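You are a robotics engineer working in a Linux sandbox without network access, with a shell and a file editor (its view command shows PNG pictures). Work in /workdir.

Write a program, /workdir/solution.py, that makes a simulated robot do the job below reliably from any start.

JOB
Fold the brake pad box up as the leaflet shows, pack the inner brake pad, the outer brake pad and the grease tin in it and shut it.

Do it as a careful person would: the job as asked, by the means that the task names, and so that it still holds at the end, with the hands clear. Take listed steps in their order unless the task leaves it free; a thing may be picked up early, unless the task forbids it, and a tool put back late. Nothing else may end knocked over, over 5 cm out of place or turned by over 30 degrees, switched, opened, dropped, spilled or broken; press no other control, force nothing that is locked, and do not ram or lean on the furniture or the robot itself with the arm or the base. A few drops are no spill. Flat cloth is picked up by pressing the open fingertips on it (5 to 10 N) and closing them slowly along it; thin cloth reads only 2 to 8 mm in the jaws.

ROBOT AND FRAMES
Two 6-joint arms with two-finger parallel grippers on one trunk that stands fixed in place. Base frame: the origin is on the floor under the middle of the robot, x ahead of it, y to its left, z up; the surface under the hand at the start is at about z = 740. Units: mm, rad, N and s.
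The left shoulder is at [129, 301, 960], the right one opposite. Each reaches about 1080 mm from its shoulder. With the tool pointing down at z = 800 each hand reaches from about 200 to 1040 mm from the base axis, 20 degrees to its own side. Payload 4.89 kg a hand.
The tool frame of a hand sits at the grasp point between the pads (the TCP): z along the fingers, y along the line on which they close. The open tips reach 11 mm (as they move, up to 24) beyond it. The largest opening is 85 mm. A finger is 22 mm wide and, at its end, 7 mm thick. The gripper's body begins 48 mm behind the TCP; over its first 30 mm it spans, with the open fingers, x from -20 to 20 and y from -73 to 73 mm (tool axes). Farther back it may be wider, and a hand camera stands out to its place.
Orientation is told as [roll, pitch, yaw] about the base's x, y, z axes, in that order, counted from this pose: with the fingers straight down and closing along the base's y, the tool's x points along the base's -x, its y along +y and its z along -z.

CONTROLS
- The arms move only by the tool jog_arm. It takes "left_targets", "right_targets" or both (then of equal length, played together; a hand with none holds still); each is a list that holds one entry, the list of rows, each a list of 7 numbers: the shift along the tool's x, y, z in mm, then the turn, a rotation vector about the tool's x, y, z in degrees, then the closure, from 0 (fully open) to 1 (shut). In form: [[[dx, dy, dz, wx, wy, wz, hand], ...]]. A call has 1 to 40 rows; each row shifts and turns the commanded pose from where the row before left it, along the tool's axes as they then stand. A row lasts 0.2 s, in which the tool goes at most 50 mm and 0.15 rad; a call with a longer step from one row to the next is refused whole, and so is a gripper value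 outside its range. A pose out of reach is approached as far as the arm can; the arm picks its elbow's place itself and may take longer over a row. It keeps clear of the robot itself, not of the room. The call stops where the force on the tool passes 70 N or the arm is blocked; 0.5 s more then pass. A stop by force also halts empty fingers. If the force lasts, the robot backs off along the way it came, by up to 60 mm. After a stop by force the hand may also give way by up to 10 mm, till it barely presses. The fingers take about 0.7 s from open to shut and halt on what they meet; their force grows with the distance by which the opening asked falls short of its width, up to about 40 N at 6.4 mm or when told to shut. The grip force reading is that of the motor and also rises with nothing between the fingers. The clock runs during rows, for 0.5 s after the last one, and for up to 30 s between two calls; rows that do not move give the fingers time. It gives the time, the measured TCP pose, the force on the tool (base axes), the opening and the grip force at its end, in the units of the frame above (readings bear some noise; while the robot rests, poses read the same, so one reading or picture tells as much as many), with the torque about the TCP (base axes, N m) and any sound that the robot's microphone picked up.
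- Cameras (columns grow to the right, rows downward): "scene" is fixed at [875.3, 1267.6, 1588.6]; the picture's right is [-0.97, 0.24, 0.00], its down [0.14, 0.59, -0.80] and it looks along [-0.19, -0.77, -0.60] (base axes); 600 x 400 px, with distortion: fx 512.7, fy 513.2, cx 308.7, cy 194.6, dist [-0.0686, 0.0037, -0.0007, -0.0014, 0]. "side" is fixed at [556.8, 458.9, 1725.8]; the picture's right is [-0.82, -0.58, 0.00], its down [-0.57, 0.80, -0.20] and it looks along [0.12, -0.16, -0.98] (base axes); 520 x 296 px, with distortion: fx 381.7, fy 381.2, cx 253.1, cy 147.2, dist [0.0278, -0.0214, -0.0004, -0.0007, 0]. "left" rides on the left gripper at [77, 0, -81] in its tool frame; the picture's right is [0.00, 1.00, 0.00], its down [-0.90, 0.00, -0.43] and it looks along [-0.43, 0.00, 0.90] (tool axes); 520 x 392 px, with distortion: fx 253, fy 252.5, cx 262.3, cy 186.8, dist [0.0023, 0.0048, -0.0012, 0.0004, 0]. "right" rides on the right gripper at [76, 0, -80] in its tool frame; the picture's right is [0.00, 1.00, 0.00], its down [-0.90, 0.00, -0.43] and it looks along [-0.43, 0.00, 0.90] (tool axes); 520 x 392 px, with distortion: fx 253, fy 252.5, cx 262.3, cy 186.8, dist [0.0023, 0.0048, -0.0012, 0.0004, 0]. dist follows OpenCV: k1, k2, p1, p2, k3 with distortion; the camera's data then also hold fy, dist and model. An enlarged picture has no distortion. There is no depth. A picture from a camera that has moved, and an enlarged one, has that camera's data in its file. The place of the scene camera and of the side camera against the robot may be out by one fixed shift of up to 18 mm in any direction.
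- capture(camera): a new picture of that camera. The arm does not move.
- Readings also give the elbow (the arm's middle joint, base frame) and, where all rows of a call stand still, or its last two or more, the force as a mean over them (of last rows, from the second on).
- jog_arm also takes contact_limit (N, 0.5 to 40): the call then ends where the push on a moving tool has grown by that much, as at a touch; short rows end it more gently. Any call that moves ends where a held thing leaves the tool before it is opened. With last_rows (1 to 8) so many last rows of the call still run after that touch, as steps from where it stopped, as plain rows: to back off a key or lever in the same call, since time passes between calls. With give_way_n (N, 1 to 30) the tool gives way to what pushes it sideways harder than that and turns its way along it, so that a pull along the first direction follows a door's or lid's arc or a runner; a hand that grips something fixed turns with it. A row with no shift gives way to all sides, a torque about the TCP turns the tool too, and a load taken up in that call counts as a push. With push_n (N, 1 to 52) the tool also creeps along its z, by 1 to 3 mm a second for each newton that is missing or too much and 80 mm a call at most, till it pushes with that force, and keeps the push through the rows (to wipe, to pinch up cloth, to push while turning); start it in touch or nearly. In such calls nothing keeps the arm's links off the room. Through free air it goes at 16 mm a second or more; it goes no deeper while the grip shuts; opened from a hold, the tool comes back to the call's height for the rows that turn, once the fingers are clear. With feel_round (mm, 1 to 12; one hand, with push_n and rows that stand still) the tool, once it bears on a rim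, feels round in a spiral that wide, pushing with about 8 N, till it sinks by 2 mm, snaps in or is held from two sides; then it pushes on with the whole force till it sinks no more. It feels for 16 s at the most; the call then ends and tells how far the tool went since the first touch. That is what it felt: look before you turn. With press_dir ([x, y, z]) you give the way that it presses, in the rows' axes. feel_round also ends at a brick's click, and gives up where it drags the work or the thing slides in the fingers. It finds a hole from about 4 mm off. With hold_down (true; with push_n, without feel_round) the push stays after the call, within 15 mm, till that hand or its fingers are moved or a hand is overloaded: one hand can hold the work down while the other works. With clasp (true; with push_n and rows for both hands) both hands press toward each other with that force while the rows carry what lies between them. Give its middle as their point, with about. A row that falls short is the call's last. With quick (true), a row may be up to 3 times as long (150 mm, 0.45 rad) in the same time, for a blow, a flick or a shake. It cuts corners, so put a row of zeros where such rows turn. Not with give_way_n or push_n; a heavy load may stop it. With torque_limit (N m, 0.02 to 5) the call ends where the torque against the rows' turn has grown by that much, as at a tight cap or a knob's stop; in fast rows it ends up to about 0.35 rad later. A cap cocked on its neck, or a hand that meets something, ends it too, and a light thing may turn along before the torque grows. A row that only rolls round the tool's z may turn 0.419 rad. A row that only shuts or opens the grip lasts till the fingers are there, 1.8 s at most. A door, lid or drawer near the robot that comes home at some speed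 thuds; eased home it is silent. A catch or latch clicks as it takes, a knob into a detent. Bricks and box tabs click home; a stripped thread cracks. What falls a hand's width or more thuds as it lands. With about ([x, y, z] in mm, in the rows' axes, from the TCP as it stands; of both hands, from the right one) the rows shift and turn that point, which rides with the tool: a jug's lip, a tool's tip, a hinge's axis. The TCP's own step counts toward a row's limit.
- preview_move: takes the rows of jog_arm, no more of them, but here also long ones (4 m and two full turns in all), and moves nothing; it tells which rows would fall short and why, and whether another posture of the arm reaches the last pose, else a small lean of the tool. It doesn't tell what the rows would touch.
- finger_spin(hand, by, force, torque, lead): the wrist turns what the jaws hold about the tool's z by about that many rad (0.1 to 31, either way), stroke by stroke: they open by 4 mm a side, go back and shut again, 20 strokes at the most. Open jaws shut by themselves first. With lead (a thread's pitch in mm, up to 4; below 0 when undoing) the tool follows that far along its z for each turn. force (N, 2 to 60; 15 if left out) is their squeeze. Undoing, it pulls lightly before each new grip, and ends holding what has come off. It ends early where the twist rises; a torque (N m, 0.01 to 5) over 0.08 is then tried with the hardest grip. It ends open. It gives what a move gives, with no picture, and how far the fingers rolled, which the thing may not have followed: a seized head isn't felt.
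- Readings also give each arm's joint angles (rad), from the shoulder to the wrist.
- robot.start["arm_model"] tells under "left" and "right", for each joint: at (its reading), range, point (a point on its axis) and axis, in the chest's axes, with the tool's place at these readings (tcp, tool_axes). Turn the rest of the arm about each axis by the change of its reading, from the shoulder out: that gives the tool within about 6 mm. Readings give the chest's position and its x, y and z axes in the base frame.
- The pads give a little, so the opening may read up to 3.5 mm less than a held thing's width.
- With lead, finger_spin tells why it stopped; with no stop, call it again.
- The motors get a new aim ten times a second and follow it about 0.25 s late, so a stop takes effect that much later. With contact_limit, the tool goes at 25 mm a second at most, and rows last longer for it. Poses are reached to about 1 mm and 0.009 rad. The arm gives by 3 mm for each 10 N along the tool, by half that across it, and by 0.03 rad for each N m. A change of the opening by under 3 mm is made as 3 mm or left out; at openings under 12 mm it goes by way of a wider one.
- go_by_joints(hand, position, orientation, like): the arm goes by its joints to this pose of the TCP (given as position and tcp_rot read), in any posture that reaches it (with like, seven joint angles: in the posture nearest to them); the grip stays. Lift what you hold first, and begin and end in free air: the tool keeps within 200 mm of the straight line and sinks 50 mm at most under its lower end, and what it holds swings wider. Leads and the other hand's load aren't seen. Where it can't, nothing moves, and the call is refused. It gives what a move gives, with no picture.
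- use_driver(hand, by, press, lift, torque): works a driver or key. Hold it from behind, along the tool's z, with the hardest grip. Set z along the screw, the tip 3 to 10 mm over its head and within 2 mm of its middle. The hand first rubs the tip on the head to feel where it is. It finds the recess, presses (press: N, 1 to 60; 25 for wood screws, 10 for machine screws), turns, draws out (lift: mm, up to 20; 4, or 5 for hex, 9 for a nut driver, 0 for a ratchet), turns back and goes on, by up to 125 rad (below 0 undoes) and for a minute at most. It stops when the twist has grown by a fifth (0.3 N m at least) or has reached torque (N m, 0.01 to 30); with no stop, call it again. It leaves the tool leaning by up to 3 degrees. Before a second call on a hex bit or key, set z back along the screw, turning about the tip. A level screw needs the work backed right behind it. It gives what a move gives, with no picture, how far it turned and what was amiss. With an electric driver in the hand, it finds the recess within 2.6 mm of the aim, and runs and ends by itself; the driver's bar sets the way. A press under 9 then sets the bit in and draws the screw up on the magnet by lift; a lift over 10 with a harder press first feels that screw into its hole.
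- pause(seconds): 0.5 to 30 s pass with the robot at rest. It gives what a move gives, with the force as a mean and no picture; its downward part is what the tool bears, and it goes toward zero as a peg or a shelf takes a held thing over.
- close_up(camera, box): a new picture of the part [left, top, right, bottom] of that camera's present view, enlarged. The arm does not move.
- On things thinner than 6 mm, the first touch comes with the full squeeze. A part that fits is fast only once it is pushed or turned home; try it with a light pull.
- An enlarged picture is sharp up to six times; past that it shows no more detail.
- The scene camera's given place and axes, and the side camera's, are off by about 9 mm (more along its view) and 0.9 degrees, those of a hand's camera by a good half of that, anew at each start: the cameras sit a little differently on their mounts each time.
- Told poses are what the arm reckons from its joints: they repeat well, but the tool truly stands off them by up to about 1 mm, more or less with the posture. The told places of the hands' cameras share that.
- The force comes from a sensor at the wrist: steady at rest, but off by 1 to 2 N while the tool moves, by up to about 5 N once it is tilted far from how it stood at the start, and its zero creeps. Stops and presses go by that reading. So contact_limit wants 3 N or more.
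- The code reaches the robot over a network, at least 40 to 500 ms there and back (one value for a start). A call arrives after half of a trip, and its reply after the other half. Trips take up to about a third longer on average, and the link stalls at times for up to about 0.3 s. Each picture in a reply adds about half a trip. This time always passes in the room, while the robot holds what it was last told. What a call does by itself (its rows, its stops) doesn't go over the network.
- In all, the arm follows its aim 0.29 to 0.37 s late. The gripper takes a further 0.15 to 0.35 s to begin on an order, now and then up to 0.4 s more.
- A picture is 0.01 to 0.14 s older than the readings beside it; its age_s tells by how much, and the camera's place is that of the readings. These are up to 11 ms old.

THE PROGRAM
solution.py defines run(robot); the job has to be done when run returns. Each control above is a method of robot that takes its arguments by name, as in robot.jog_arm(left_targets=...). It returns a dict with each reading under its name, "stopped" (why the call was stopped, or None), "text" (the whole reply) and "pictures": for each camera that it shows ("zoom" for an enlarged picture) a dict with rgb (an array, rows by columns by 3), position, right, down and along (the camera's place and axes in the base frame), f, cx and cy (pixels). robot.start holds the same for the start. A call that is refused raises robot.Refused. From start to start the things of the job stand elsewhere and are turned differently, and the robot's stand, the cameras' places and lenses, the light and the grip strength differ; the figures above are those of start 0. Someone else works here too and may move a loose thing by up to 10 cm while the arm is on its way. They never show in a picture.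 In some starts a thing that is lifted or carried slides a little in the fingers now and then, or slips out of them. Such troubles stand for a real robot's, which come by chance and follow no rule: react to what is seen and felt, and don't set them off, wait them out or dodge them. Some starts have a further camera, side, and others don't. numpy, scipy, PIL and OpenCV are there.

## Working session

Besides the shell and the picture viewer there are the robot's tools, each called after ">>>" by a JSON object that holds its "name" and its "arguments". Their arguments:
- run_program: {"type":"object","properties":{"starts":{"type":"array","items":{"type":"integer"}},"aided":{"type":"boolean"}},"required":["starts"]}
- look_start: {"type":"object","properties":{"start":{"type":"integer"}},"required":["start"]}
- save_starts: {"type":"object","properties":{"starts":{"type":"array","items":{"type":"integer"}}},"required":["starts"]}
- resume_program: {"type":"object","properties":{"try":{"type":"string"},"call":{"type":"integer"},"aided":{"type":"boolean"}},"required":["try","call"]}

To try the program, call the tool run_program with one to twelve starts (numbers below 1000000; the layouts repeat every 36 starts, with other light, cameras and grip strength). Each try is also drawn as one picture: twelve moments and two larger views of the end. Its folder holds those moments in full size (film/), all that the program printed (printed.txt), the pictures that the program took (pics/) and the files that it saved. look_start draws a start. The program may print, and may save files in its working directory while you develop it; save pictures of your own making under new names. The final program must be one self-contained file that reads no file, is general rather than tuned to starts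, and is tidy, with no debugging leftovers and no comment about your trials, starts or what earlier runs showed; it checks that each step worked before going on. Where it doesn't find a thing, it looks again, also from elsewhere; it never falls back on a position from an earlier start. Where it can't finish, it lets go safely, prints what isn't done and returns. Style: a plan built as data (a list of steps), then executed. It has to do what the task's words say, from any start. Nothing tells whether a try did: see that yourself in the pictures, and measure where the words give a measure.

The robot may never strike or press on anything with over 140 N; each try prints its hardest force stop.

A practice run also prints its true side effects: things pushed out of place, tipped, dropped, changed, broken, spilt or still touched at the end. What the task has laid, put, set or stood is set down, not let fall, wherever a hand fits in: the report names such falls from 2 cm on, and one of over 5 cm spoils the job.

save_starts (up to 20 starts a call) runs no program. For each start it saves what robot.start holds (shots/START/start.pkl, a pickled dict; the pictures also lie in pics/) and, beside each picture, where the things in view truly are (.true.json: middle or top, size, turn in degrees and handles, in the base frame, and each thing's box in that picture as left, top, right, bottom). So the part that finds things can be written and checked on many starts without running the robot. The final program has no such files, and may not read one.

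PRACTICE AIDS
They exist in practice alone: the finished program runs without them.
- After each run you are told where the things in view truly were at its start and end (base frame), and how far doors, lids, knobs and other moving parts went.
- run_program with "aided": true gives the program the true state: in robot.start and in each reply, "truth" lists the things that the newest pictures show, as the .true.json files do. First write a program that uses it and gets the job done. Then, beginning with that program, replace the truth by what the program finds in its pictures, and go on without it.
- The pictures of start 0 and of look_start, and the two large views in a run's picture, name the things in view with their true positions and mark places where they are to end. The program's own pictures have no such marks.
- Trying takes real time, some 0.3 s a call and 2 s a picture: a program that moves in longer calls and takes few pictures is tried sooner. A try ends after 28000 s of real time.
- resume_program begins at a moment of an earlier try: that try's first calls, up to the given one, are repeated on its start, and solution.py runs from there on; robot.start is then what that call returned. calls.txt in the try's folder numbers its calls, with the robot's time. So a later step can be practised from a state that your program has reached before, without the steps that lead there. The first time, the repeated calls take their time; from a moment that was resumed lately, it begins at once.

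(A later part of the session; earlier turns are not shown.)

```bash
cd /workdir; cat dev/lib.py
```

```text
import numpy as np, cv2, json, pickle
from scipy.spatial.transform import Rotation as Rot
R0=np.diag([-1.,1,-1])
def A(*a): return np.array(a,float)
def unit(v): v=np.asarray(v,float); return v/np.linalg.norm(v)
def rot(axis,deg): return Rot.from_rotvec(unit(axis)*np.radians(deg)).as_matrix()
X,Y,Z=np.eye(3)
def frame(z,y):
    z=unit(z); y=unit(np.asarray(y,float)-z*np.dot(y,z)); return np.column_stack([np.cross(y,z),y,z])
class Bot:
    def __init__(s,robot):
        s.r=robot; s.last=robot.start; s.cmd={}; s.grip={}; s.truth={}; s.n=0
        s.take(robot.start)
        for h in ('left','right'):
            s.cmd[h]=s.pose(h); s.grip[h]=float(np.clip(1-s.last[h+'_grip_width']/85.2,0,1))
        s.hist=[]
        if s.last['t']>0:
            import glob
            for f in sorted(glob.glob('/workdir/runs/*/cmdlog.pkl')):
                for t,pl,pr,cmd,grip in pickle.load(open(f,'rb')):
                    if abs(t-s.last['t'])<.06 and np.allclose(pl+pr,s.last['left_position']+s.last['right_position'],atol=.5): s.cmd,s.grip=dict(cmd),dict(grip); print('cmd restored')
    def take(s,r):
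        if 'left_position' in r: s.last=r
        for t in r.get('truth') or []: s.truth[t['name'].replace('brake pad box ','')]=t
        return r
    def pose(s,h):
        return np.array(s.last[h+'_position'],float), Rot.from_euler('xyz',s.last[h+'_tcp_rot']).as_matrix()@R0
    def force(s,h): return np.array(s.last[h+'_contact_force'],float)
    def rows(s,h,pts):
        p,R=s.cmd[h]; out=[]
        for q,Q,g in pts:
            out.append([*map(float,R.T@(q-p)),*map(float,np.degrees(Rot.from_matrix(R.T@Q).as_rotvec())),float(g)]); p,R=q,Q
        return out
    def line(s,h,way,step=40,turn=7.5):
        p,R=s.cmd[h]; g0=s.grip[h]; out=[]
        for w in way:
            q=p if w[0] is None else np.asarray(w[0],float); Q=R if w[1] is None else w[1]
            g=w[2] if len(w)>2 and w[2] is not None else g0
            st=w[3] if len(w)>3 else step
            rv=Rot.from_matrix(Q@R.T).as_rotvec()
            n=int(max(1,np.ceil(np.linalg.norm(q-p)/st-1e-6),np.ceil(np.degrees(np.linalg.norm(rv))/turn-1e-6)))
            for i in range(1,n+1): out.append((p+(q-p)*i/n,Rot.from_rotvec(rv*i/n).as_matrix()@R,g))
            p,R,g0=q,Q,g
        return out
    def play(s,paths,**kw):
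        n=max(len(v) for v in paths.values())
        paths={h:v+[v[-1]]*(n-len(v)) for h,v in paths.items()}
        for i in range(0,n,40):
            part={h:v[i:i+40] for h,v in paths.items()}
            r=s.take(s.r.jog_arm(**{h+'_targets':[s.rows(h,v)] for h,v in part.items()},**kw)); s.n+=1
            for h,v in part.items():
                s.cmd[h]=v[-1][:2]; s.grip[h]=v[-1][2]
                err=np.linalg.norm(s.pose(h)[0]-s.cmd[h][0])
                if err>30 and not r['stopped']: print('  short',h,round(err,1),r['text'][-200:])
                if r['stopped'] or 'push_n' in kw or err>30: s.cmd[h]=s.pose(h)
            s.hist.append((r['t'],list(r['left_position']),list(r['right_position']),dict(s.cmd),dict(s.grip))); pickle.dump(s.hist,open('cmdlog.pkl','wb')); pickle.dump(({h:(s.cmd[h],s.pose(h),s.force(h),s.last[h+'_ft_torque'],s.last[h+'_grip_width']) for h in s.cmd},r['stopped']),open('forces.pkl','ab'))
            if r['stopped']:
                if 'contact_limit' in kw or 'held thing' in r['stopped']: print('   (',r['stopped'][:70],')'); break
                print('  stopped:',r['stopped'],{h:(s.pose(h)[0],s.force(h)) for h in paths}); raise SystemExit
        return r
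    def go(s,h,*way,step=40,turn=7.5,**kw):
        return s.play({h:s.line(h,way,step,turn)},**kw)
    def both(s,lw,rw,step=40,turn=7.5,**kw):
        return s.play({'left':s.line('left',lw,step,turn),'right':s.line('right',rw,step,turn)},**kw)
    def show(s,tag,hs=('left','right')):
        o=f"{tag} t={s.last['t']:.1f}"
        for h in hs:
            p,R=s.pose(h); o+=f" | {h[0]} p={np.round(p,1).tolist()} e={np.round(p-s.cmd[h][0],1).tolist()} F={s.last[h+'_contact_force']} w={s.last[h+'_grip_width']}"
        print(o)
    def snap(s,cam,name=None,box=None):
        r=s.take(s.r.capture(camera=cam) if box is None else s.r.close_up(camera=cam,box=[int(b) for b in box]))
        p=r['pictures'][cam if box is None else 'zoom']
        if name:
            cv2.imwrite(name+'.png',p['rgb'][:,:,::-1]); pickle.dump(p,open(name+'.pkl','wb'))
        return p
    def angles(s):
        return {k:t['now'] for k,t in s.truth.items() if 'now' in t}
def project(p,P):
    d=np.asarray(P,float)-p['position']; z=d@p['along']; x=d@p['right']/z; y=d@p['down']/z
    if 'dist' in p:
        k1,k2,p1,p2,k3=p['dist']; r2=x*x+y*y; f=1+k1*r2+k2*r2*r2+k3*r2**3
        x,y=x*f+2*p1*x*y+p2*(r2+2*x*x), y*f+p1*(r2+2*y*y)+2*p2*x*y
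    return np.stack([p['f']*x+p['cx'],p.get('fy',p['f'])*y+p['cy']],-1)

def reach(w): return 11+np.sqrt(57.5**2-(37-(85.2-w)/2)**2)-44
def G(w): return float(np.clip(1-w/85.2,0,1))
def ang(b,*names,cams=('side','scene')):
    b.truth={}
    for c in cams: b.snap(c)
    a=b.angles(); t=b.truth.get('brake pad box',{})
    print('   ',{k:v for k,v in a.items() if abs(v)>0.5 or k in names},t.get('centre'),t.get('yaw'),t.get('tilt'))
SIDE={'left':1,'right':-1}
def ik(hand,p,R):
    """Vectorised: joint angles, link points."""
    s=SIDE[hand]; p=np.atleast_2d(p); R=R.reshape(-1,3,3)
    B=A(60,420*s,960); z=R[:,:,2]; W=p-242*z; d=W-B
    rho=np.maximum(np.hypot(d[:,0],d[:,1]),135)
    phi=np.arctan2(d[:,1],d[:,0])+s*np.arcsin(134/rho)
    e=np.stack([np.cos(phi),np.sin(phi),0*phi],1); n=np.stack([-np.sin(phi),np.cos(phi),0*phi],1)
    a=np.cross(z,n); a/=np.maximum(np.linalg.norm(a,axis=1,keepdims=True),1e-6)
    P=W-100*a; r=((P-B)*e).sum(1); h=P[:,2]-960; D=np.hypot(r,h)
    q3=np.arccos(np.clip((D*D-425**2-392**2)/(2*425*392),-1,1))
    q1=np.arctan2(r,h)-np.arctan2(392*np.sin(q3),425+392*np.cos(q3))
    q4=q1+q3-np.arctan2((a*e).sum(1),a[:,2])+np.pi/2
    q5=np.arccos(np.clip(-s*(z*n).sum(1),-1,1))
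    q6=s*np.arctan2((R[:,:,1]*a).sum(1)*-1,(R[:,:,0]*a).sum(1)*-1)
    E=B+425*(np.sin(q1)[:,None]*e+np.cos(q1)[:,None]*Z)
    return dict(q=np.stack([-s*phi,q1,q3,q4,q5,q6],1),D=D,B=B+0*W,E=E,P=P,W=W,n=-s*n,a=a,z=z)
np.set_printoptions(suppress=True,precision=1)
OTHER={'left':'right','right':'left'}
class Job(Bot):
    def locate(s,cams=('side','scene'),quiet=False):
        s.truth={}
        for c in cams: s.snap(c)
        T=s.truth; t=T['brake pad box']; c=A(*t['centre'][:2]); y=np.radians(t['yaw'])
        P=[(0,0)];Q=[c]
        for n,p in (('left side',(-91.5,0)),('right side',(91.5,0)),('front wall',(0,-74)),('back wall',(0,74))):
            if n in T: P.append(p);Q.append(T[n]['pivot'][:2])
        P=np.array(P,float);Q=np.array(Q,float)
        if len(P)>2:
            a=P-P.mean(0);b=Q-Q.mean(0); y2=np.arctan2((a[:,0]*b[:,1]-a[:,1]*b[:,0]).sum(),(a*b).sum())
            y=y+.6*((y2-y+np.pi)%(2*np.pi)-np.pi)
        s.Rb=rot(Z,np.degrees(y)); s.c=A(*(Q.mean(0)-s.Rb[:2,:2]@P.mean(0)),740)
        if not quiet: print('    box',s.c[:2],round(np.degrees(y),1),'tilt',t['tilt'],{k.replace('left','L').replace('right','R'):round(v) for k,v in s.angles().items() if abs(v)>0.9})
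    def at(s,tip,R,w=0):
        Q=s.Rb@R; return (s.c+s.Rb@np.asarray(tip,float)-Q[:,2]*reach(w),Q,G(w))
    def tip(s,h):
        p,R=s.pose(h); return s.Rb.T@(p+R[:,2]*reach(s.last[h+'_grip_width'])-s.c)
    def log(s,tag,*hs):
        print(tag,*[f"| {h[0]} tip {s.tip(h)} F {s.Rb.T@s.force(h)} w {s.last[h+'_grip_width']}" for h in hs], s.last.get('sound') or '', [l for l in s.last['text'].split('\n') if 'sound' in l or 'heard' in l] or '')
    def travel(s,h,pose,zsafe=860):
        p,R=s.cmd[h]; q,Q,g=pose
        up=A(p[0],p[1],max(p[2],zsafe)); over=A(q[0],q[1],max(q[2],zsafe))
        def split(p,R):
            v=np.cross(-Z,R[:,2]); n=np.linalg.norm(v); v=v/max(n,1e-9)*np.arctan2(n,-R[2,2])
            F=Rot.from_rotvec(-v).as_matrix()@R; yaw=np.arctan2(-F[1,0],-F[0,0])
            phi=-SIDE[h]*ik(h,p,R)['q'][0,0]
            return v,phi+(yaw-phi+np.pi)%(2*np.pi)-np.pi
        v0,y0=split(up,R); v1,y1=split(over,Q)
        n=int(max(1,np.ceil(abs(y1-y0)/.4),np.ceil(np.linalg.norm(v1-v0)/.4)))
        way=[(up,R)]+[(up+(over-up)*t,Rot.from_rotvec(v0+(v1-v0)*t).as_matrix()@rot(Z,np.degrees(y0+(y1-y0)*t))@R0,g) for t in np.arange(1,n+1)/n]+[(q,Q,g)]
        return s.go(h,*way)
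    def park(s,h):
        s.travel(h,(A(520,-60+SIDE[h]*300,980),R0,s.grip[h]))
    def hold(s,h,tip,R,depth=15,w=0):
        s.travel(h,s.at(A(*tip)+Z*10,R,w)); s.go(h,s.at(A(*tip)-Z*depth,R,w),step=4); s.log('hold',h)
    def view(s,name,cam='scene',at=(0,0,20),span=190):
        p=s.snap(cam); c=s.c+s.Rb@A(*at); u=project(p,c); k=span*p['f']/np.linalg.norm(c-p['position'])
        H,Wd=p['rgb'].shape[:2]
        s.snap(cam,name,[max(0,u[0]-k),max(0,u[1]-k*.66),min(Wd,u[0]+k),min(H,u[1]+k*.66)])
def down(xdir,lean=None,deg=0):
    R=frame(-Z,np.cross(-Z,xdir))
    return R if not deg else rot(np.cross(Z,lean),deg)@R
def sc(t): return np.sin(np.radians(t)),np.cos(np.radians(t))
def lift(b,h,H,out,L,R,pre=8,top=50,half=11):
    """H hinge point at table level"""
    P=lambda r,z: b.at(H+out*(r+half)+Z*z,R)
    b.travel(h,P(L+6,12))
    way=[P(L+6,-1.5)+(4,),P(L-pre,-1.5)+(2,)]
    for t in np.arange(2.5,top+.1,2.5):
        s_,c_=sc(t); way.append(P((L-pre*(1-t/200))*c_,-1+(L-pre*1.3)*s_))
    b.go(h,*way); b.log('lifted',h)
    b.go(h,P(L+8,-1+(L-pre*1.3)*s_)+(8,),P(L+8,2)+(8,))
def push(b,h,H,out,L,R,t0,t1,r=33,half=11):
    def P(t):
        s_,c_=sc(t)
        if t<90: return b.at(H+out*(half+L*c_+1.5*s_)+Z*max(2,(r+1.5)*s_-(90-t)*.25),R)
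        return b.at(H+out*(half+r*c_+1.5*s_)+Z*(1.5+r*s_-1.5*c_),R)
    return b.go(h,*[P(t) for t in np.linspace(t0,t1,int(abs(t1-t0)/5)+1)],step=6)

def ear(b,h,s,e,al=74,top=160):
    sa,ca=sc(al); hd=A(s*ca,0,sa); m=A(-s*sa,0,ca); H=A(s*91.5,e*70.7,1.5)
    R=down(s*X,s*X,10)
    def P(be,up=0):
        sb,cb=sc(be); d=e*cb*Y+sb*m; n=e*sb*Y-cb*m
        off=1.5+11*abs(cb)+7*abs(sb)
        return b.at(H+hd*(20+up)+d*33+n*off,R)
    b.travel(h,P(-35,45))
    b.go(h,P(-35)+(12,),*[P(t) for t in np.arange(-20,top+.1,10)]); b.log(f'ear {s} {e}',h)
    b.go(h,P(top-25),P(top-50)); b.go(h,(b.cmd[h][0]+Z*50,None),step=15)
def lift(b,h,H,out,L,R,pre=8,top=50,half=11):
    P=lambda r,z: b.at(H+out*(r+half)+Z*z,R)
    b.travel(h,P(L+6,12))
    way=[P(L+6,-2)+(4,),P(L+1,-2)+(2,),P(L-pre,-5)+(2,),P(L-pre,-5),P(L-pre,-1)+(1,)]
    for t in np.arange(2,top+.1,2):
        s_,c_=sc(t); way.append(P((L-pre*(1-t/200))*c_,-1+(L-pre*1.3)*s_))
    b.go(h,*way); b.log('lifted',h); b.fa()
    b.go(h,P(L+8,-1+(L-pre*1.3)*s_)+(8,),P(L+8,2)+(8,))
def fa(b,names=('front wall','wall top','inner wall','left side','right side','left front ear','right front ear')):
    b.locate(quiet=True); a=b.angles(); print('     ',[a.get(n) for n in names],b.c[:2])
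Job.fa=fa
def chain(phi,th,r):
    """outer-face point on the inner wall; phi front wall angle, th inner wall direction from vertical"""
    curl=th+90-phi; top=curl*np.interp(curl,[70,180],[.27,.5])
    d=lambda a: A(-sc(a)[1],sc(a)[0]); n=lambda a: A(-sc(a)[0],-sc(a)[1])
    return A(-74,1.5)+43*d(phi)+7*d(phi+top)+r*d(phi+curl)+1.5*n(phi+curl)
def ear(b,h,s,e,al=88,top=160,t0=-80):
    sa,ca=sc(al); hd=A(s*ca,0,sa); m=A(-s*sa,0,ca); H=A(s*91.5,e*70.7,1.5)
    R=down(s*X,s*X,5)
    def P(be,up=0):
        sb,cb=sc(be); d=e*cb*Y+sb*m; n=e*sb*Y-cb*m
        off=1.5+11*abs(cb)+10*abs(sb)
        return b.at(H+hd*(22+up)+d*33+n*off,R)
    b.travel(h,P(t0,45))
    b.go(h,P(t0)+(12,),*[P(t) for t in np.arange(t0+10,top+.1,10)]); b.log(f'ear {s} {e}',h); b.r.pause(seconds=1.5)
    b.go(h,P(top-25),P(top-50)); b.go(h,(b.cmd[h][0]+Z*50,None),step=15)
def sides(b):
    hand={1:'left',-1:'right'}
    for s in (-1,1):
        h=hand[s]; o=OTHER[h]
        if s==-1: b.park(h)
        b.hold(o,(-s*40,0,3),down(-s*X,-s*X,15))
        R=down(s*X); H=A(s*91.5,0,0)
        lift(b,h,H,s*X,43,R)
        push(b,h,H,s*X,43,R,10,180); b.log('over',h); b.r.pause(seconds=6)
        push(b,h,H,s*X,43,R,180,70)
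        if s==-1: b.travel(h,b.at((-150,0,100),R)); b.travel(o,b.at((160,0,100),down(X)))
    b.locate()
    for e in (-1,1): ear(b,'left',1,e)
    b.travel('left',b.at((140,0,110),down(X))); b.travel('right',b.at((-160,0,110),down(-X)))
    b.hold('left',(40,0,3),down(X,X,15),depth=8)
    for e in (-1,1): ear(b,'right',-1,e)
    b.park('right'); b.park('left'); b.locate()

def upright(b):
    S=lambda s,x,z: b.at((s*(x+11),0,z),down(s*X))
    b.travel('left',S(1,115,28)); b.travel('right',S(-1,115,28))
    b.both([S(1,90,28),S(1,90,28),S(1,110,28)],[S(-1,90,28),S(-1,90,28),S(-1,110,28)],step=4); b.fa()
    b.park('right')
def front(b):
    b.hold('left',(15,40,3),down(X,unit(A(1,1,0)),20),depth=14)
    h='right'; R=down(-Y); H=A(0,-120.5,0)
    lift(b,h,H,-Y,42.6,R,pre=7,top=70)
    P=lambda y,z: b.at((-15,y-11,z),R)
    b.go(h,*[P(y,z) for y,z in ((-160,4),(-150,14),(-140,28),(-125,42),(-110,52),(-95,60))],step=3)
    b.go(h,*[P(*chain(phi,th,r)) for phi,th,r in ((68,50,25),(75,70,24),(80,90,24))],step=3); b.log('p',h); b.fa()
    b.go(h,*[P(y+22,z) for y,z in ((-49,51),(-47,43),(-48,33),(-53,24),(-60,17),(-66,13),(-70.5,10))],step=3); b.log('in',h); b.fa(); other(b)
    return P
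def other(b): print([l for l in b.last['text'].split('\n') if not l.startswith(('left','right','chest','t:'))])

def ear(b,h,s,e,top=160,t0=-85,z=7,r=35):
    H=A(s*91.5,e*70.7,0); R=down(s*X)
    def P(be,up=0):
        sb,cb=sc(be); d=e*cb*Y-s*sb*X; n=e*sb*Y+s*cb*X
        return b.at(H+Z*(np.interp(be,[50,95],[z,24])+up)+d*r+n*(1.5+11*abs(cb)+10*abs(sb)),R)
    b.travel(h,P(t0,55))
    b.go(h,P(t0)+(12,))
    q=b.go(h,*[P(t) for t in np.arange(t0+5,top+.1,10)],contact_limit=12); b.log(f'ear {s} {e}',h)
    if q['stopped']: print(q['stopped']); b.locate(); raise SystemExit
    b.r.pause(seconds=1.5)
    b.go(h,P(top-25),P(top-50)); b.go(h,(b.cmd[h][0]+Z*60,None),step=15)

def front(b,pre=7):
    b.hold('left',(15,40,3),down(X,unit(A(1,1,0)),20),depth=14)
    h='right'; R=down(-Y); H=A(0,-120.5,0)
    lift(b,h,H,-Y,42.6,R,pre=pre,top=70)
    P=lambda y,z: b.at((-15,y-11,z),R)
    b.go(h,*[P(y,z) for y,z in ((-160,4),(-150,14),(-140,28),(-125,42),(-110,52),(-95,60))],step=3)
    b.go(h,*[P(*chain(phi,th,r)) for phi,th,r in ((68,50,25),(75,70,24),(80,90,24))],step=3); b.log('p',h); b.fa()
    for y,z in ((-44,51),(-43,35),(-43,6),(-52,7),(-60,8.5),(-66,10),(-71,10)):
        q=b.go(h,P(y+22,z),step=3,contact_limit=25); b.log(f'in {y} {z}',h); other(b); b.fa()
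        if q['stopped']: break
    return P
def lift2(b,h,H,out,L,R,pre=7,end=2.5,top=45,half=11):
    P=lambda r,z: b.at(H+out*(r+half)+Z*z,R)
    b.travel(h,P(L+6,12))
    b.go(h,P(L+6,-2)+(4,),P(L+1,-2)+(2,),P(L-pre,-5)+(2,),P(L-pre,-5)); b.log('pre',h)
    way=[P(L-pre,-1)+(1,)]
    for t in np.arange(2,top+.1,2):
        s_,c_=sc(t); k=np.interp(t,[8,28],[pre,end]); way.append(P((L-k)*c_,-1+(L-1.3*k)*s_))
    b.go(h,*way); b.log('lifted',h); b.fa()
    b.go(h,P(L+8,-1+(L-k*1.3)*s_)+(8,))
def front(b,pre=7,end=2.5):
    b.hold('left',(15,40,3),down(X,unit(A(1,1,0)),20),depth=14)
    h='right'
    lift2(b,h,A(0,-117,0),-Y,46,down(-Y),pre,end,top=50); b.fa()
    R=down(-X); W=50
    P=lambda y,z,w=W: b.at((-10,y-w/2,z),R,w)
    b.travel(h,P(-183,4),zsafe=800)
    b.go(h,*[P(y,z) for y,z in ((-173,4),(-163,12),(-153,24),(-138,37),(-123,47),(-108,55),(-91,62))],step=3); b.log('p',h); b.fa()
    for y,z in ((-76,66),(-62,64),(-52,58),(-45,50),(-43,35),(-43,5)):
        q=b.go(h,P(y,z),step=3,contact_limit=25); b.log(f'in {y} {z}',h); b.fa()
        if q['stopped']: raise SystemExit
    for y,z,w in ((-43,5,34),(-52,5,25),(-59,7,18),(-63,9,13),(-70.7,10,0),(-70.7,4,0)):
        b.go(h,P(y,z,w),P(y,z,w),P(y,z,w),P(y,z,w),step=3); b.log(f'pinch {y} {z} {w}',h); other(b); b.fa()
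    return P
def front(b,pre=7,end=2.5):
    b.hold('left',(15,40,3),down(X,unit(A(1,1,0)),20),depth=14)
    h='right'; R=down(-Y)
    lift2(b,h,A(0,-117,0),-Y,46,R,pre,end,top=56); b.fa()
    P=lambda y,z: b.at((0,y-11,z),R)
    b.go(h,P(-170,0),step=8)
    for seg in (((-162,0),(-156,8),(-150,14),(-140,24)),((-125,38),(-110,50)),((-95,59),(-78,65),(-62,66))):
        b.go(h,*[P(y,z) for y,z in seg],step=3); b.log('p',h); b.fa()
    b.go(h,P(-90,66),P(-125,60),step=8); b.fa()
    R=down(-X); W=50
    P=lambda y,z,w=W: b.at((-10,y-w/2,z),R,w)
    b.travel(h,P(-135,59),zsafe=800); print('resume',b.last['t'])
    for y,z in ((-108,60),(-91,63),(-76,65),(-62,63),(-52,57),(-45,49),(-43,35),(-43,4)):
        q=b.go(h,P(y,z),step=3,contact_limit=25); b.log(f'in {y} {z}',h); b.fa()
        if q['stopped']: raise SystemExit
    for y,z,w in ((-43,3,34),(-52,3,25),(-59,5,18),(-63,7,13),(-70.7,8,0),(-70.7,2,0)):
        b.go(h,P(y,z,w),P(y,z,w),P(y,z,w),P(y,z,w),step=3); b.log(f'pinch {y} {z} {w}',h); other(b); b.fa()
    return P
def front(b,pre=7,end=2.5):
    Rh=down(X,unit(A(1,1,0)),20)
    b.hold('left',(15,40,3),Rh,depth=14)
    h='right'; R=down(-Y)
    lift2(b,h,A(0,-117,0),-Y,46,R,pre,end,top=56)
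    P=lambda y,z: b.at((0,y-11,z),R)
    b.go(h,P(-170,0),step=8)
    b.go(h,*[P(y,z) for y,z in ((-162,0),(-156,8),(-150,14),(-140,24),(-125,38),(-110,50),(-95,59),(-78,63),(-62,62),(-50,57),(-43,50))],step=3); b.log('p',h); b.fa()
    b.go(h,P(-22,49),P(-21,35),P(-21,4),step=3); b.log('down',h); b.fa()
    b.go('left',(b.cmd['left'][0]+b.Rb@A(0,5,-8),None),step=2); b.log('hold','left'); print('resume',b.last['t'])
    home(b)
    return P
def home(b):
    h='right'; R=down(-Y); P=lambda y,z: b.at((0,y-11,z),R)
    for y,z in ((-50,4),(-57,8),(-63,12),(-69,16),(-75,19),(-75,10),(-75,3)):
        q=b.go(h,P(y+22,z),step=3); b.log(f'in {y} {z}',h,'left'); other(b); b.fa()
    return P
LID=('left lid wing','right lid wing','lid flap','lid','back wall','left side','right side','left back ear','right back ear')
def crease(b,h,H,out,L,dwell=6,press=6):
    R=down(out)
    lift(b,h,H,out,L,R,pre=7); b.fa(LID)
    push(b,h,H,out,L,R,10,150,r=L-9); b.log('over',h); b.fa(LID)
    b.go(h,b.at(H-out*(L-14)+Z*14,R),b.at(H-out*(L-14)+Z*(6-press),R),step=3); b.log('flat',h); b.fa(LID)
    b.r.pause(seconds=dwell)
    b.go(h,b.at(H-out*(L-14)+Z*14,R),b.at(H+out*0+Z*30,R),b.at(H+out*25+Z*40,R),step=8); b.fa(LID)
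def comp(h,p,R,at=24,kp=(2000,2000,2000,500,500,500)):
    k={n:v[0] for n,v in ik(h,p,R).items()}; z=R[:,2]; T=p+z*at
    J=np.array([np.cross(a,T-o) for a,o in ((Z,k['B']),(k['n'],k['B']),(k['n'],k['E']),(k['n'],k['P']),(k['a'],k['W']),(z,k['W']))]).T
    return J@np.diag(1e-3/np.array(kp))@J.T+(.15+.03e-3*at*at)*(np.eye(3)-np.outer(z,z))+.3*np.outer(z,z)
def setforce(b,h,F,n=2):
    for i in range(n):
        p,R=b.cmd[h]; b.go(h,(p+.85*comp(h,p,R)@(b.force(h)-b.Rb@A(*F)),None),step=4)
def hold(b,h,tip,R,F):
    b.travel(h,b.at(A(*tip)+Z*10,R)); b.go(h,b.at(A(*tip)-Z*1.5,R),step=4); b.log('touch',h)
    setforce(b,h,(0,0,F[2]),1); b.log('h1',h); setforce(b,h,F,1); b.log('hold',h)
def unhold(b,h):
    setforce(b,h,(0,0,3),1); b.log('unhold',h)
def crease(b,h,H,out,L,dwell=6,press=6):
    R=down(out)
    lift(b,h,H,out,L,R,pre=7); b.fa(LID)
    push(b,h,H,out,L,R,10,150,r=L-9); b.log('over',h); b.fa(LID)
    b.go(h,b.at(H-out*(L-14)+Z*14,R),b.at(H-out*(L-14)+Z*(6-press),R),step=3); b.log('flat',h); b.fa(LID)
    b.r.pause(seconds=dwell)
    b.go(h,b.at(H-out*(L-14)+Z*14,R),b.at(H+out*0+Z*30,R),b.at(H+out*25+Z*40,R),step=8); b.fa(LID)
def item(b,n):
    b.truth={}; b.snap('scene'); b.snap('side'); t=b.truth[n]; print('   ',n,t['centre'],t['yaw'],t['tilt']); return A(*t['centre']),t['yaw']
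def tcp(tip,R,w): return (tip-R[:,2]*reach(w),R,G(w))
def pack(b,h,n,spot,close,xdir):
    c,yaw=item(b,n); ax=rot(Z,yaw)@X; u=unit((c-A(60,420*SIDE[h],0))*A(1,1,0))
    if 'tin' in n: ax=u
    if ax@u>0: ax=-ax
    R=down(ax); g=A(c[0],c[1],744)
    b.travel(h,tcp(g+Z*40,R,66)); b.go(h,tcp(g,R,66),step=10); b.go(h,(None,None,1.)); b.log('grip',h); print(b.last[h+'_grasp_force'])
    b.go(h,(b.cmd[h][0]+Z*30,None),step=10); b.log('lifted',h); print(b.last[h+'_ft_torque']); w=b.last[h+'_grip_width']
    Rp=b.Rb@down(xdir); P=lambda z:(b.c+b.Rb@A(*spot,z)-Rp[:,2]*reach(66),Rp,1.)
    b.travel(h,P(70)); b.go(h,P(14),step=12); b.go(h,P(5),step=3); b.log('set',h)
    b.go(h,(None,None,G(w+7))); b.log('open',h); b.go(h,(b.cmd[h][0]+Z*70,None),step=15); item(b,n); b.fa()
def raise_lid(b,h='right'):
    R=down(Y); P=lambda y,z: b.at((0,y+11,z),R); L=182.5
    b.travel(h,P(263,12)); b.go(h,P(263,-1),P(253.5,-1),step=3); b.log('pre',h)
    K=lambda t:P(74+(L-np.interp(t,[10,30],[3,0]))*sc(t)[1],-1+(L-4)*sc(t)[0]-np.interp(t,[25,50],[0,10]))
    for seg in ((1,2,4,6,8,10),(14,18,22,26,30),(40,50,60),(70,80,90,92)):
        b.go(h,*[K(t) for t in seg],step=10); b.log(f'lid {seg[-1]}',h); b.fa(LID)
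    b.r.pause(seconds=3); b.go(h,P(130,165),P(220,165)); b.fa(LID)
def corner(b,y,z,lean,x=0):
    R=down(Y,Y,lean); return b.at(A(x,y,z)+R[:,0]*11,R)
def backstop(b,h):
    R=down(-Y,-Y,20); P=lambda y,z:b.at(A(0,y,z)+R[:,0]*11,R)
    b.travel(h,P(-85,15)); b.go(h,P(-74.5,15),step=3); b.log('stop',h)
def swing(b,h,s,a1=60,b0=0):
    Hl=A(0,117,1.5); Hb=A(0,74,1.5); Q0=rot(X,b0)
    R=rot(Y,-s*12.5)@rot(X,-a1/2-b0)@down(Y); tip=A(s*87,200,1.5)+rot(Y,-s*12.5)@A(0,0,14)
    R=Q0@R; tip=Hl+Q0@(tip-Hl)
    def P(a,w,back=0):
        Q=rot(X,a); p,Rr,g=b.at(Hb+Q@(tip-R[:,2]*back-Hb),Q@R,0); return (p,Rr,G(w))
    b.travel(h,P(0,26,45)); b.go(h,P(0,26),step=10); b.go(h,P(0,0)); b.log('grip',h); b.fa(LID)
    b.go(h,*[P(a,0) for a in np.arange(5,a1+1,5)]); b.log('up',h); b.fa(LID); b.r.pause(seconds=2)
    b.go(h,*[P(a,0) for a in np.linspace(a1,a1*.6,5)]); b.log('back',h); b.fa(LID)
    b.go(h,P(a1*.6,26)); b.go(h,P(a1*.6,26,50),step=10); b.fa(LID)
def shut(b,h):
    Hb=A(74,1.5); Hl=A(74,44.5)
    def C(H,r,t,lean): s_,c_=sc(t); return corner(b,*(H+r*A(c_,s_)+1.5*A(s_,-c_)),lean)
    b.travel(h,corner(b,250,70,20))
    for seg in (((176,24),(170,32),(165,40)),((162,50),(160,60),(158,70)),((156,80),(155,90),(155,96))):
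        b.go(h,*[C(Hb,r,t,20) for r,t in seg],step=6); b.log(f'{seg[-1]}',h,'left'); b.fa(LID)
    print('resume',b.last['t'])
    for seg in (((112,110,20),(112,120,18),(113,130,15)),((114,140,12),(115,150,8)),((116,160,4),(117,168,0)),((118,174,0),),((119,180,0),),((119,183,0),)):
        b.go(h,*[C(Hl,*s) for s in seg],step=4); b.log(f'{seg[-1]}',h,'left'); b.fa(LID); other(b)
def arc(b,H,r,t,lean): s_,c_=sc(t); return corner(b,*(A(*H)+r*A(c_,s_)+1.5*A(s_,-c_)),lean)
def raise_lid(b,h='right'):
    R=down(Y); P=lambda y,z: b.at((0,y+11,z),R); L=139
    b.travel(h,P(263,12)); b.go(h,P(263,-1),P(253,-1),step=3); b.log('pre',h)
    b.go(h,*[P(117+(L-3)*sc(t)[1],-1+(L-7)*sc(t)[0]) for t in (1,2,4,6,9,12,16,20,24,28,32,35)],step=10); b.log('up',h); b.fa(LID)
    b.go(h,P(265,72),step=6); b.fa(LID)
    b.go(h,corner(b,262,10.5,25),corner(b,244,10.5,25),step=8); b.log('in',h); b.fa(LID)
    for seg in ((6,9,12,16,20),(25,30,35,40),(48,56,64),(72,80,88,94)):
        b.go(h,*[arc(b,(74,1.5),np.interp(t,[40,80],[170,160]),t,25) for t in seg],step=8); b.log(f'lid {seg[-1]}',h); b.fa(LID)
    b.r.pause(seconds=4); b.go(h,*[arc(b,(74,1.5),160,t,25) for t in (80,70,60,50,40)]); b.go(h,corner(b,250,110,25)); b.fa(LID)
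def backstop(b,h):
    R=down(-Y,-Y,13); P=lambda y,z:b.at(A(0,y,z)+R[:,0]*11,R)
    b.travel(h,P(-87,8),zsafe=900); b.go(h,P(-74.5,8),step=3); b.log('stop',h)
def shut(b,h):
    b.travel(h,corner(b,250,100,25),zsafe=950)
    b.go(h,*[arc(b,(74,1.5),158,t,25) for t in (35,45,55,62,68)],step=8); b.log('edge',h,'left'); b.fa(LID)
    for seg in (((114,100),),((106,60),),((99,38),),((91,33),),((82,35),(74.5,38))):
        b.go(h,*[corner(b,y,z,25) for y,z in seg],step=5); b.log(f'{seg[-1]}',h,'left'); b.fa(LID)
    print('resume',b.last['t']); b.r.pause(seconds=4)
    for seg in (((3,100,25),(10,128,25),(20,135,22)),((30,142,18),(40,150,14)),((44,160,8),(46,168,4)),((47,175,0),),((48,181,0),),((48,186,0),)):
        b.go(h,*[arc(b,(73,44.5),*s) for s in seg],step=3); b.log(f'{seg[-1]}',h,'left'); b.fa(LID); other(b)
def backstop(b,h):
    R=down(-Y,-Y,10); P=lambda y,z:b.at(A(0,y,z)+R[:,0]*11,R)
    b.travel(h,P(-87,30),zsafe=900); b.go(h,P(-75,30),step=3); b.log('stop',h)
def onlid(b,a,be,r,lean): return arc(b,A(74,1.5)+43*A(*sc(a)[::-1]),r,a+be,lean)
def shut(b,h):
    b.travel(h,corner(b,250,100,25),zsafe=950)
    b.go(h,*[arc(b,(74,1.5),158,t,25) for t in (35,45,55,62,68)],step=8); b.log('edge',h,'left'); b.fa(LID)
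    for seg in (((40,44,60,25),(46,40,32,25)),((60,36,30,25),(75,34,30,25)),((88,36,30,25),),((90,45,33,22),(90,60,38,15)),((90,70,42,9),(90,78,45,4)),((90,85,47,0),),((90,90,48,0),),((90,96,48,0),)):
        b.go(h,*[onlid(b,*s) for s in seg],step=4); b.log(f'{seg[-1]}',h,'left'); b.fa(LID); other(b)
def lidlift(b,h):
    R=down(Y); P=lambda y,z: b.at((0,y+11,z),R); L=139
    b.travel(h,P(284,12)); b.go(h,P(284,0),P(262,0),P(253,-1),step=3); b.log('pre',h); b.fa(LID)
    b.go(h,*[P(117+(L-3)*sc(t)[1],-1+(L-7)*sc(t)[0]) for t in (1,2,4,6,9,12,16,20,24,28,32,35)],step=10); b.log('up',h); b.fa(LID)
    b.go(h,P(290,72),step=6); b.fa(LID)
def stand(b,h):
    b.travel(h,corner(b,285,10.5,25)); b.go(h,corner(b,244,10.5,25),step=8); b.log('in',h,OTHER[h]); b.fa(LID)
    b.go(h,*[arc(b,(74,1.5),np.interp(t,[35,68],[170,158]),t,25) for t in (6,9,12,16,20,25,30,35,40,48,56,62,68)],step=8); b.log('edge',h,OTHER[h]); b.fa(LID)
    for seg in (((38,44,60,25),(44,40,32,25)),((60,36,30,25),(75,34,30,25),(88,36,30,25),(90,48,33,22))):
        b.go(h,*[onlid(b,*s) for s in seg],step=4); b.log(f'{seg[-1]}',h,OTHER[h]); b.fa(LID)
def tuck(b,h):
    o=OTHER[h]; R=down(-Y,-Y,4); P=lambda y,z:b.at(A(0,y,z)+R[:,0]*11,R)
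    b.go(o,P(-100,40),P(-100,68),step=10)
    b.go(h,onlid(b,90,60,36,18),onlid(b,90,69,38,15),step=4); b.log('low',h,o); b.fa(LID)
    for seg in (((-84,66),(-78,59)),((-71,53),),((-62.5,49),)):
        b.go(o,*[P(*s) for s in seg],step=4); b.log(f'tuck {seg[-1]}',h,o); b.fa(LID)
    b.go(h,onlid(b,90,80,40,10),step=3); b.log('enter',h,o); b.fa(LID)
    b.go(o,P(-100,52),step=8); b.fa(LID)
    for s in ((90,86,44,4),(90,91,46,0),(90,96,48,0)):
        b.go(h,onlid(b,*s),step=3); b.log(f'{s}',h); b.fa(LID); other(b)
```

```bash
cd /workdir; for i in 23 24 25; do echo "--- e$i"; cat dev/e$i.py; done; cat tmp/lay.py; ls runs/044_start23 runs/043_start23
```

```text
--- e23
def run(robot):
    b=Job(robot); b.locate(); h='right'
    backstop(b,'left'); b.locate()
    b.travel(h,b.at((-200,250,200),down(Y)),zsafe=950)
    shut(b,h)
    b.view('v1',at=(0,0,40),span=160)
    b.r.pause(seconds=6); b.go(h,(b.cmd[h][0]+Z*70,None),step=4); b.fa(LID); b.r.pause(seconds=5); b.fa(LID); b.view('v2',at=(0,0,40),span=160)
--- e24
def run(robot):
    b=Job(robot); b.locate()
    for s,h in ((-1,'right'),):
        for s in (-1,1):
            R=down(-X); b.travel(h,b.at((s*(70-11),200,25),R)); b.go(h,b.at((s*(83.1-11),200,25),R),b.at((s*(70-11),200,25),R),step=4); b.fa(LID)
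    b.park('right')
    hold(b,'left',(30,170,3),down(X,unit(A(1,-1,0)),20),(0,-4,45)); b.fa(LID)
    h='right'; R=down(Y); H=A(0,255,0)
    lift(b,h,H,Y,34.6,R,pre=6); push(b,h,H,Y,34.6,R,10,110,r=26); b.fa(LID); b.go(h,b.at((0,300,30),R),step=10); b.fa(LID)
    unhold(b,'left'); hold(b,'left',(0,-35,3),down(X,X,15),(0,-3,25))
    lidlift(b,h)
    b.park('right'); unhold(b,'left'); b.park('left'); b.locate()
    c,yaw=item(b,'inner brake pad'); u=unit((c-A(60,-420,0))*A(1,1,0)); R=down(-u,-u,40)
    top=A(c[0],c[1],758+7)
    b.travel(h,tcp(top+Z*15,R,0)); b.go(h,tcp(top-Z*4,R,0),step=3)
    b.go(h,(b.cmd[h][0]-u*105,None),step=8); b.go(h,(b.cmd[h][0]+Z*100,None))
    pack(b,'right','inner brake pad',(49,3),X,Y)
    pack(b,'right','outer brake pad',(-49,3),X,Y)
    pack(b,'right','grease tin',(0,3),Y,-X)
    b.park('right'); b.locate(); print('resume',b.last['t'])
    backstop(b,'left'); stand(b,h); print('resume',b.last['t']); tuck(b,h)
    b.r.pause(seconds=4); b.go(h,(b.cmd[h][0]+Z*70,None),step=4); b.fa(LID); b.r.pause(seconds=10); b.fa(LID); b.park('left'); b.park('right'); b.fa(LID); b.view('v2',at=(0,0,40),span=160)
--- e25
def run(robot):
    b=Job(robot); b.locate(); h='right'
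    for k in b.cmd: b.cmd[k]=b.pose(k)
    backstop(b,'left'); b.travel(h,corner(b,285,40,25)); b.cmd[h]=b.pose(h); stand(b,h); print('resume',b.last['t']); tuck(b,h)
    b.r.pause(seconds=4); b.go(h,(b.cmd[h][0]+Z*70,None),step=4); b.fa(LID); b.r.pause(seconds=10); b.fa(LID); b.park('left'); b.park('right'); b.fa(LID); b.view('v2',at=(0,0,40),span=160)
import json,glob,numpy as np
L={}
for s in range(36):
    T={}
    for f in glob.glob(f'shots/{s}/pics/*.true.json'):
        for t in json.load(open(f))['things']: T[t['name']]=t
    L[s]=T
if __name__=='__main__':
  for s,T in L.items():
    b=T['brake pad box']; o=f"{s:2d} box {b['centre'][0]:.0f},{b['centre'][1]:4.0f} y{b['yaw']:4.0f} dR {np.hypot(b['centre'][0]-60,b['centre'][1]+420):4.0f} "
    for n in ('inner brake pad','outer brake pad','grease tin'):
        if n not in T: o+=' | ?'; continue
        c=T[n]['centre']; d=[np.hypot(c[0]-60,c[1]-y) for y in (420,-420)]; k=int(np.argmin(d))
        rad=np.degrees(np.arctan2(c[1]-(420,-420)[k],c[0]-60)); rel=(T[n]['yaw']-rad+90)%180-90
        o+=f" | {c[0]:4.0f},{c[1]:4.0f} {'LR'[k]}{d[k]:4.0f}"+(f" {rel:3.0f}" if 'pad' in n else '')+('*' if d[k]>915 else ' ')
    l=T.get('box leaflet'); o+=f" | lf {l['centre'][0]:.0f},{l['centre'][1]:.0f} {l['yaw']:.0f}" if l else ''
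    print(o)
runs/043_start23:
calls.txt
cmdlog.pkl
film
film.png
forces.pkl
pics
printed.txt
solution.py
v1.pkl
v1.png
v2.pkl
v2.png

runs/044_start23:
calls.txt
cmdlog.pkl
film
film.png
forces.pkl
pics
printed.txt
solution.py
```

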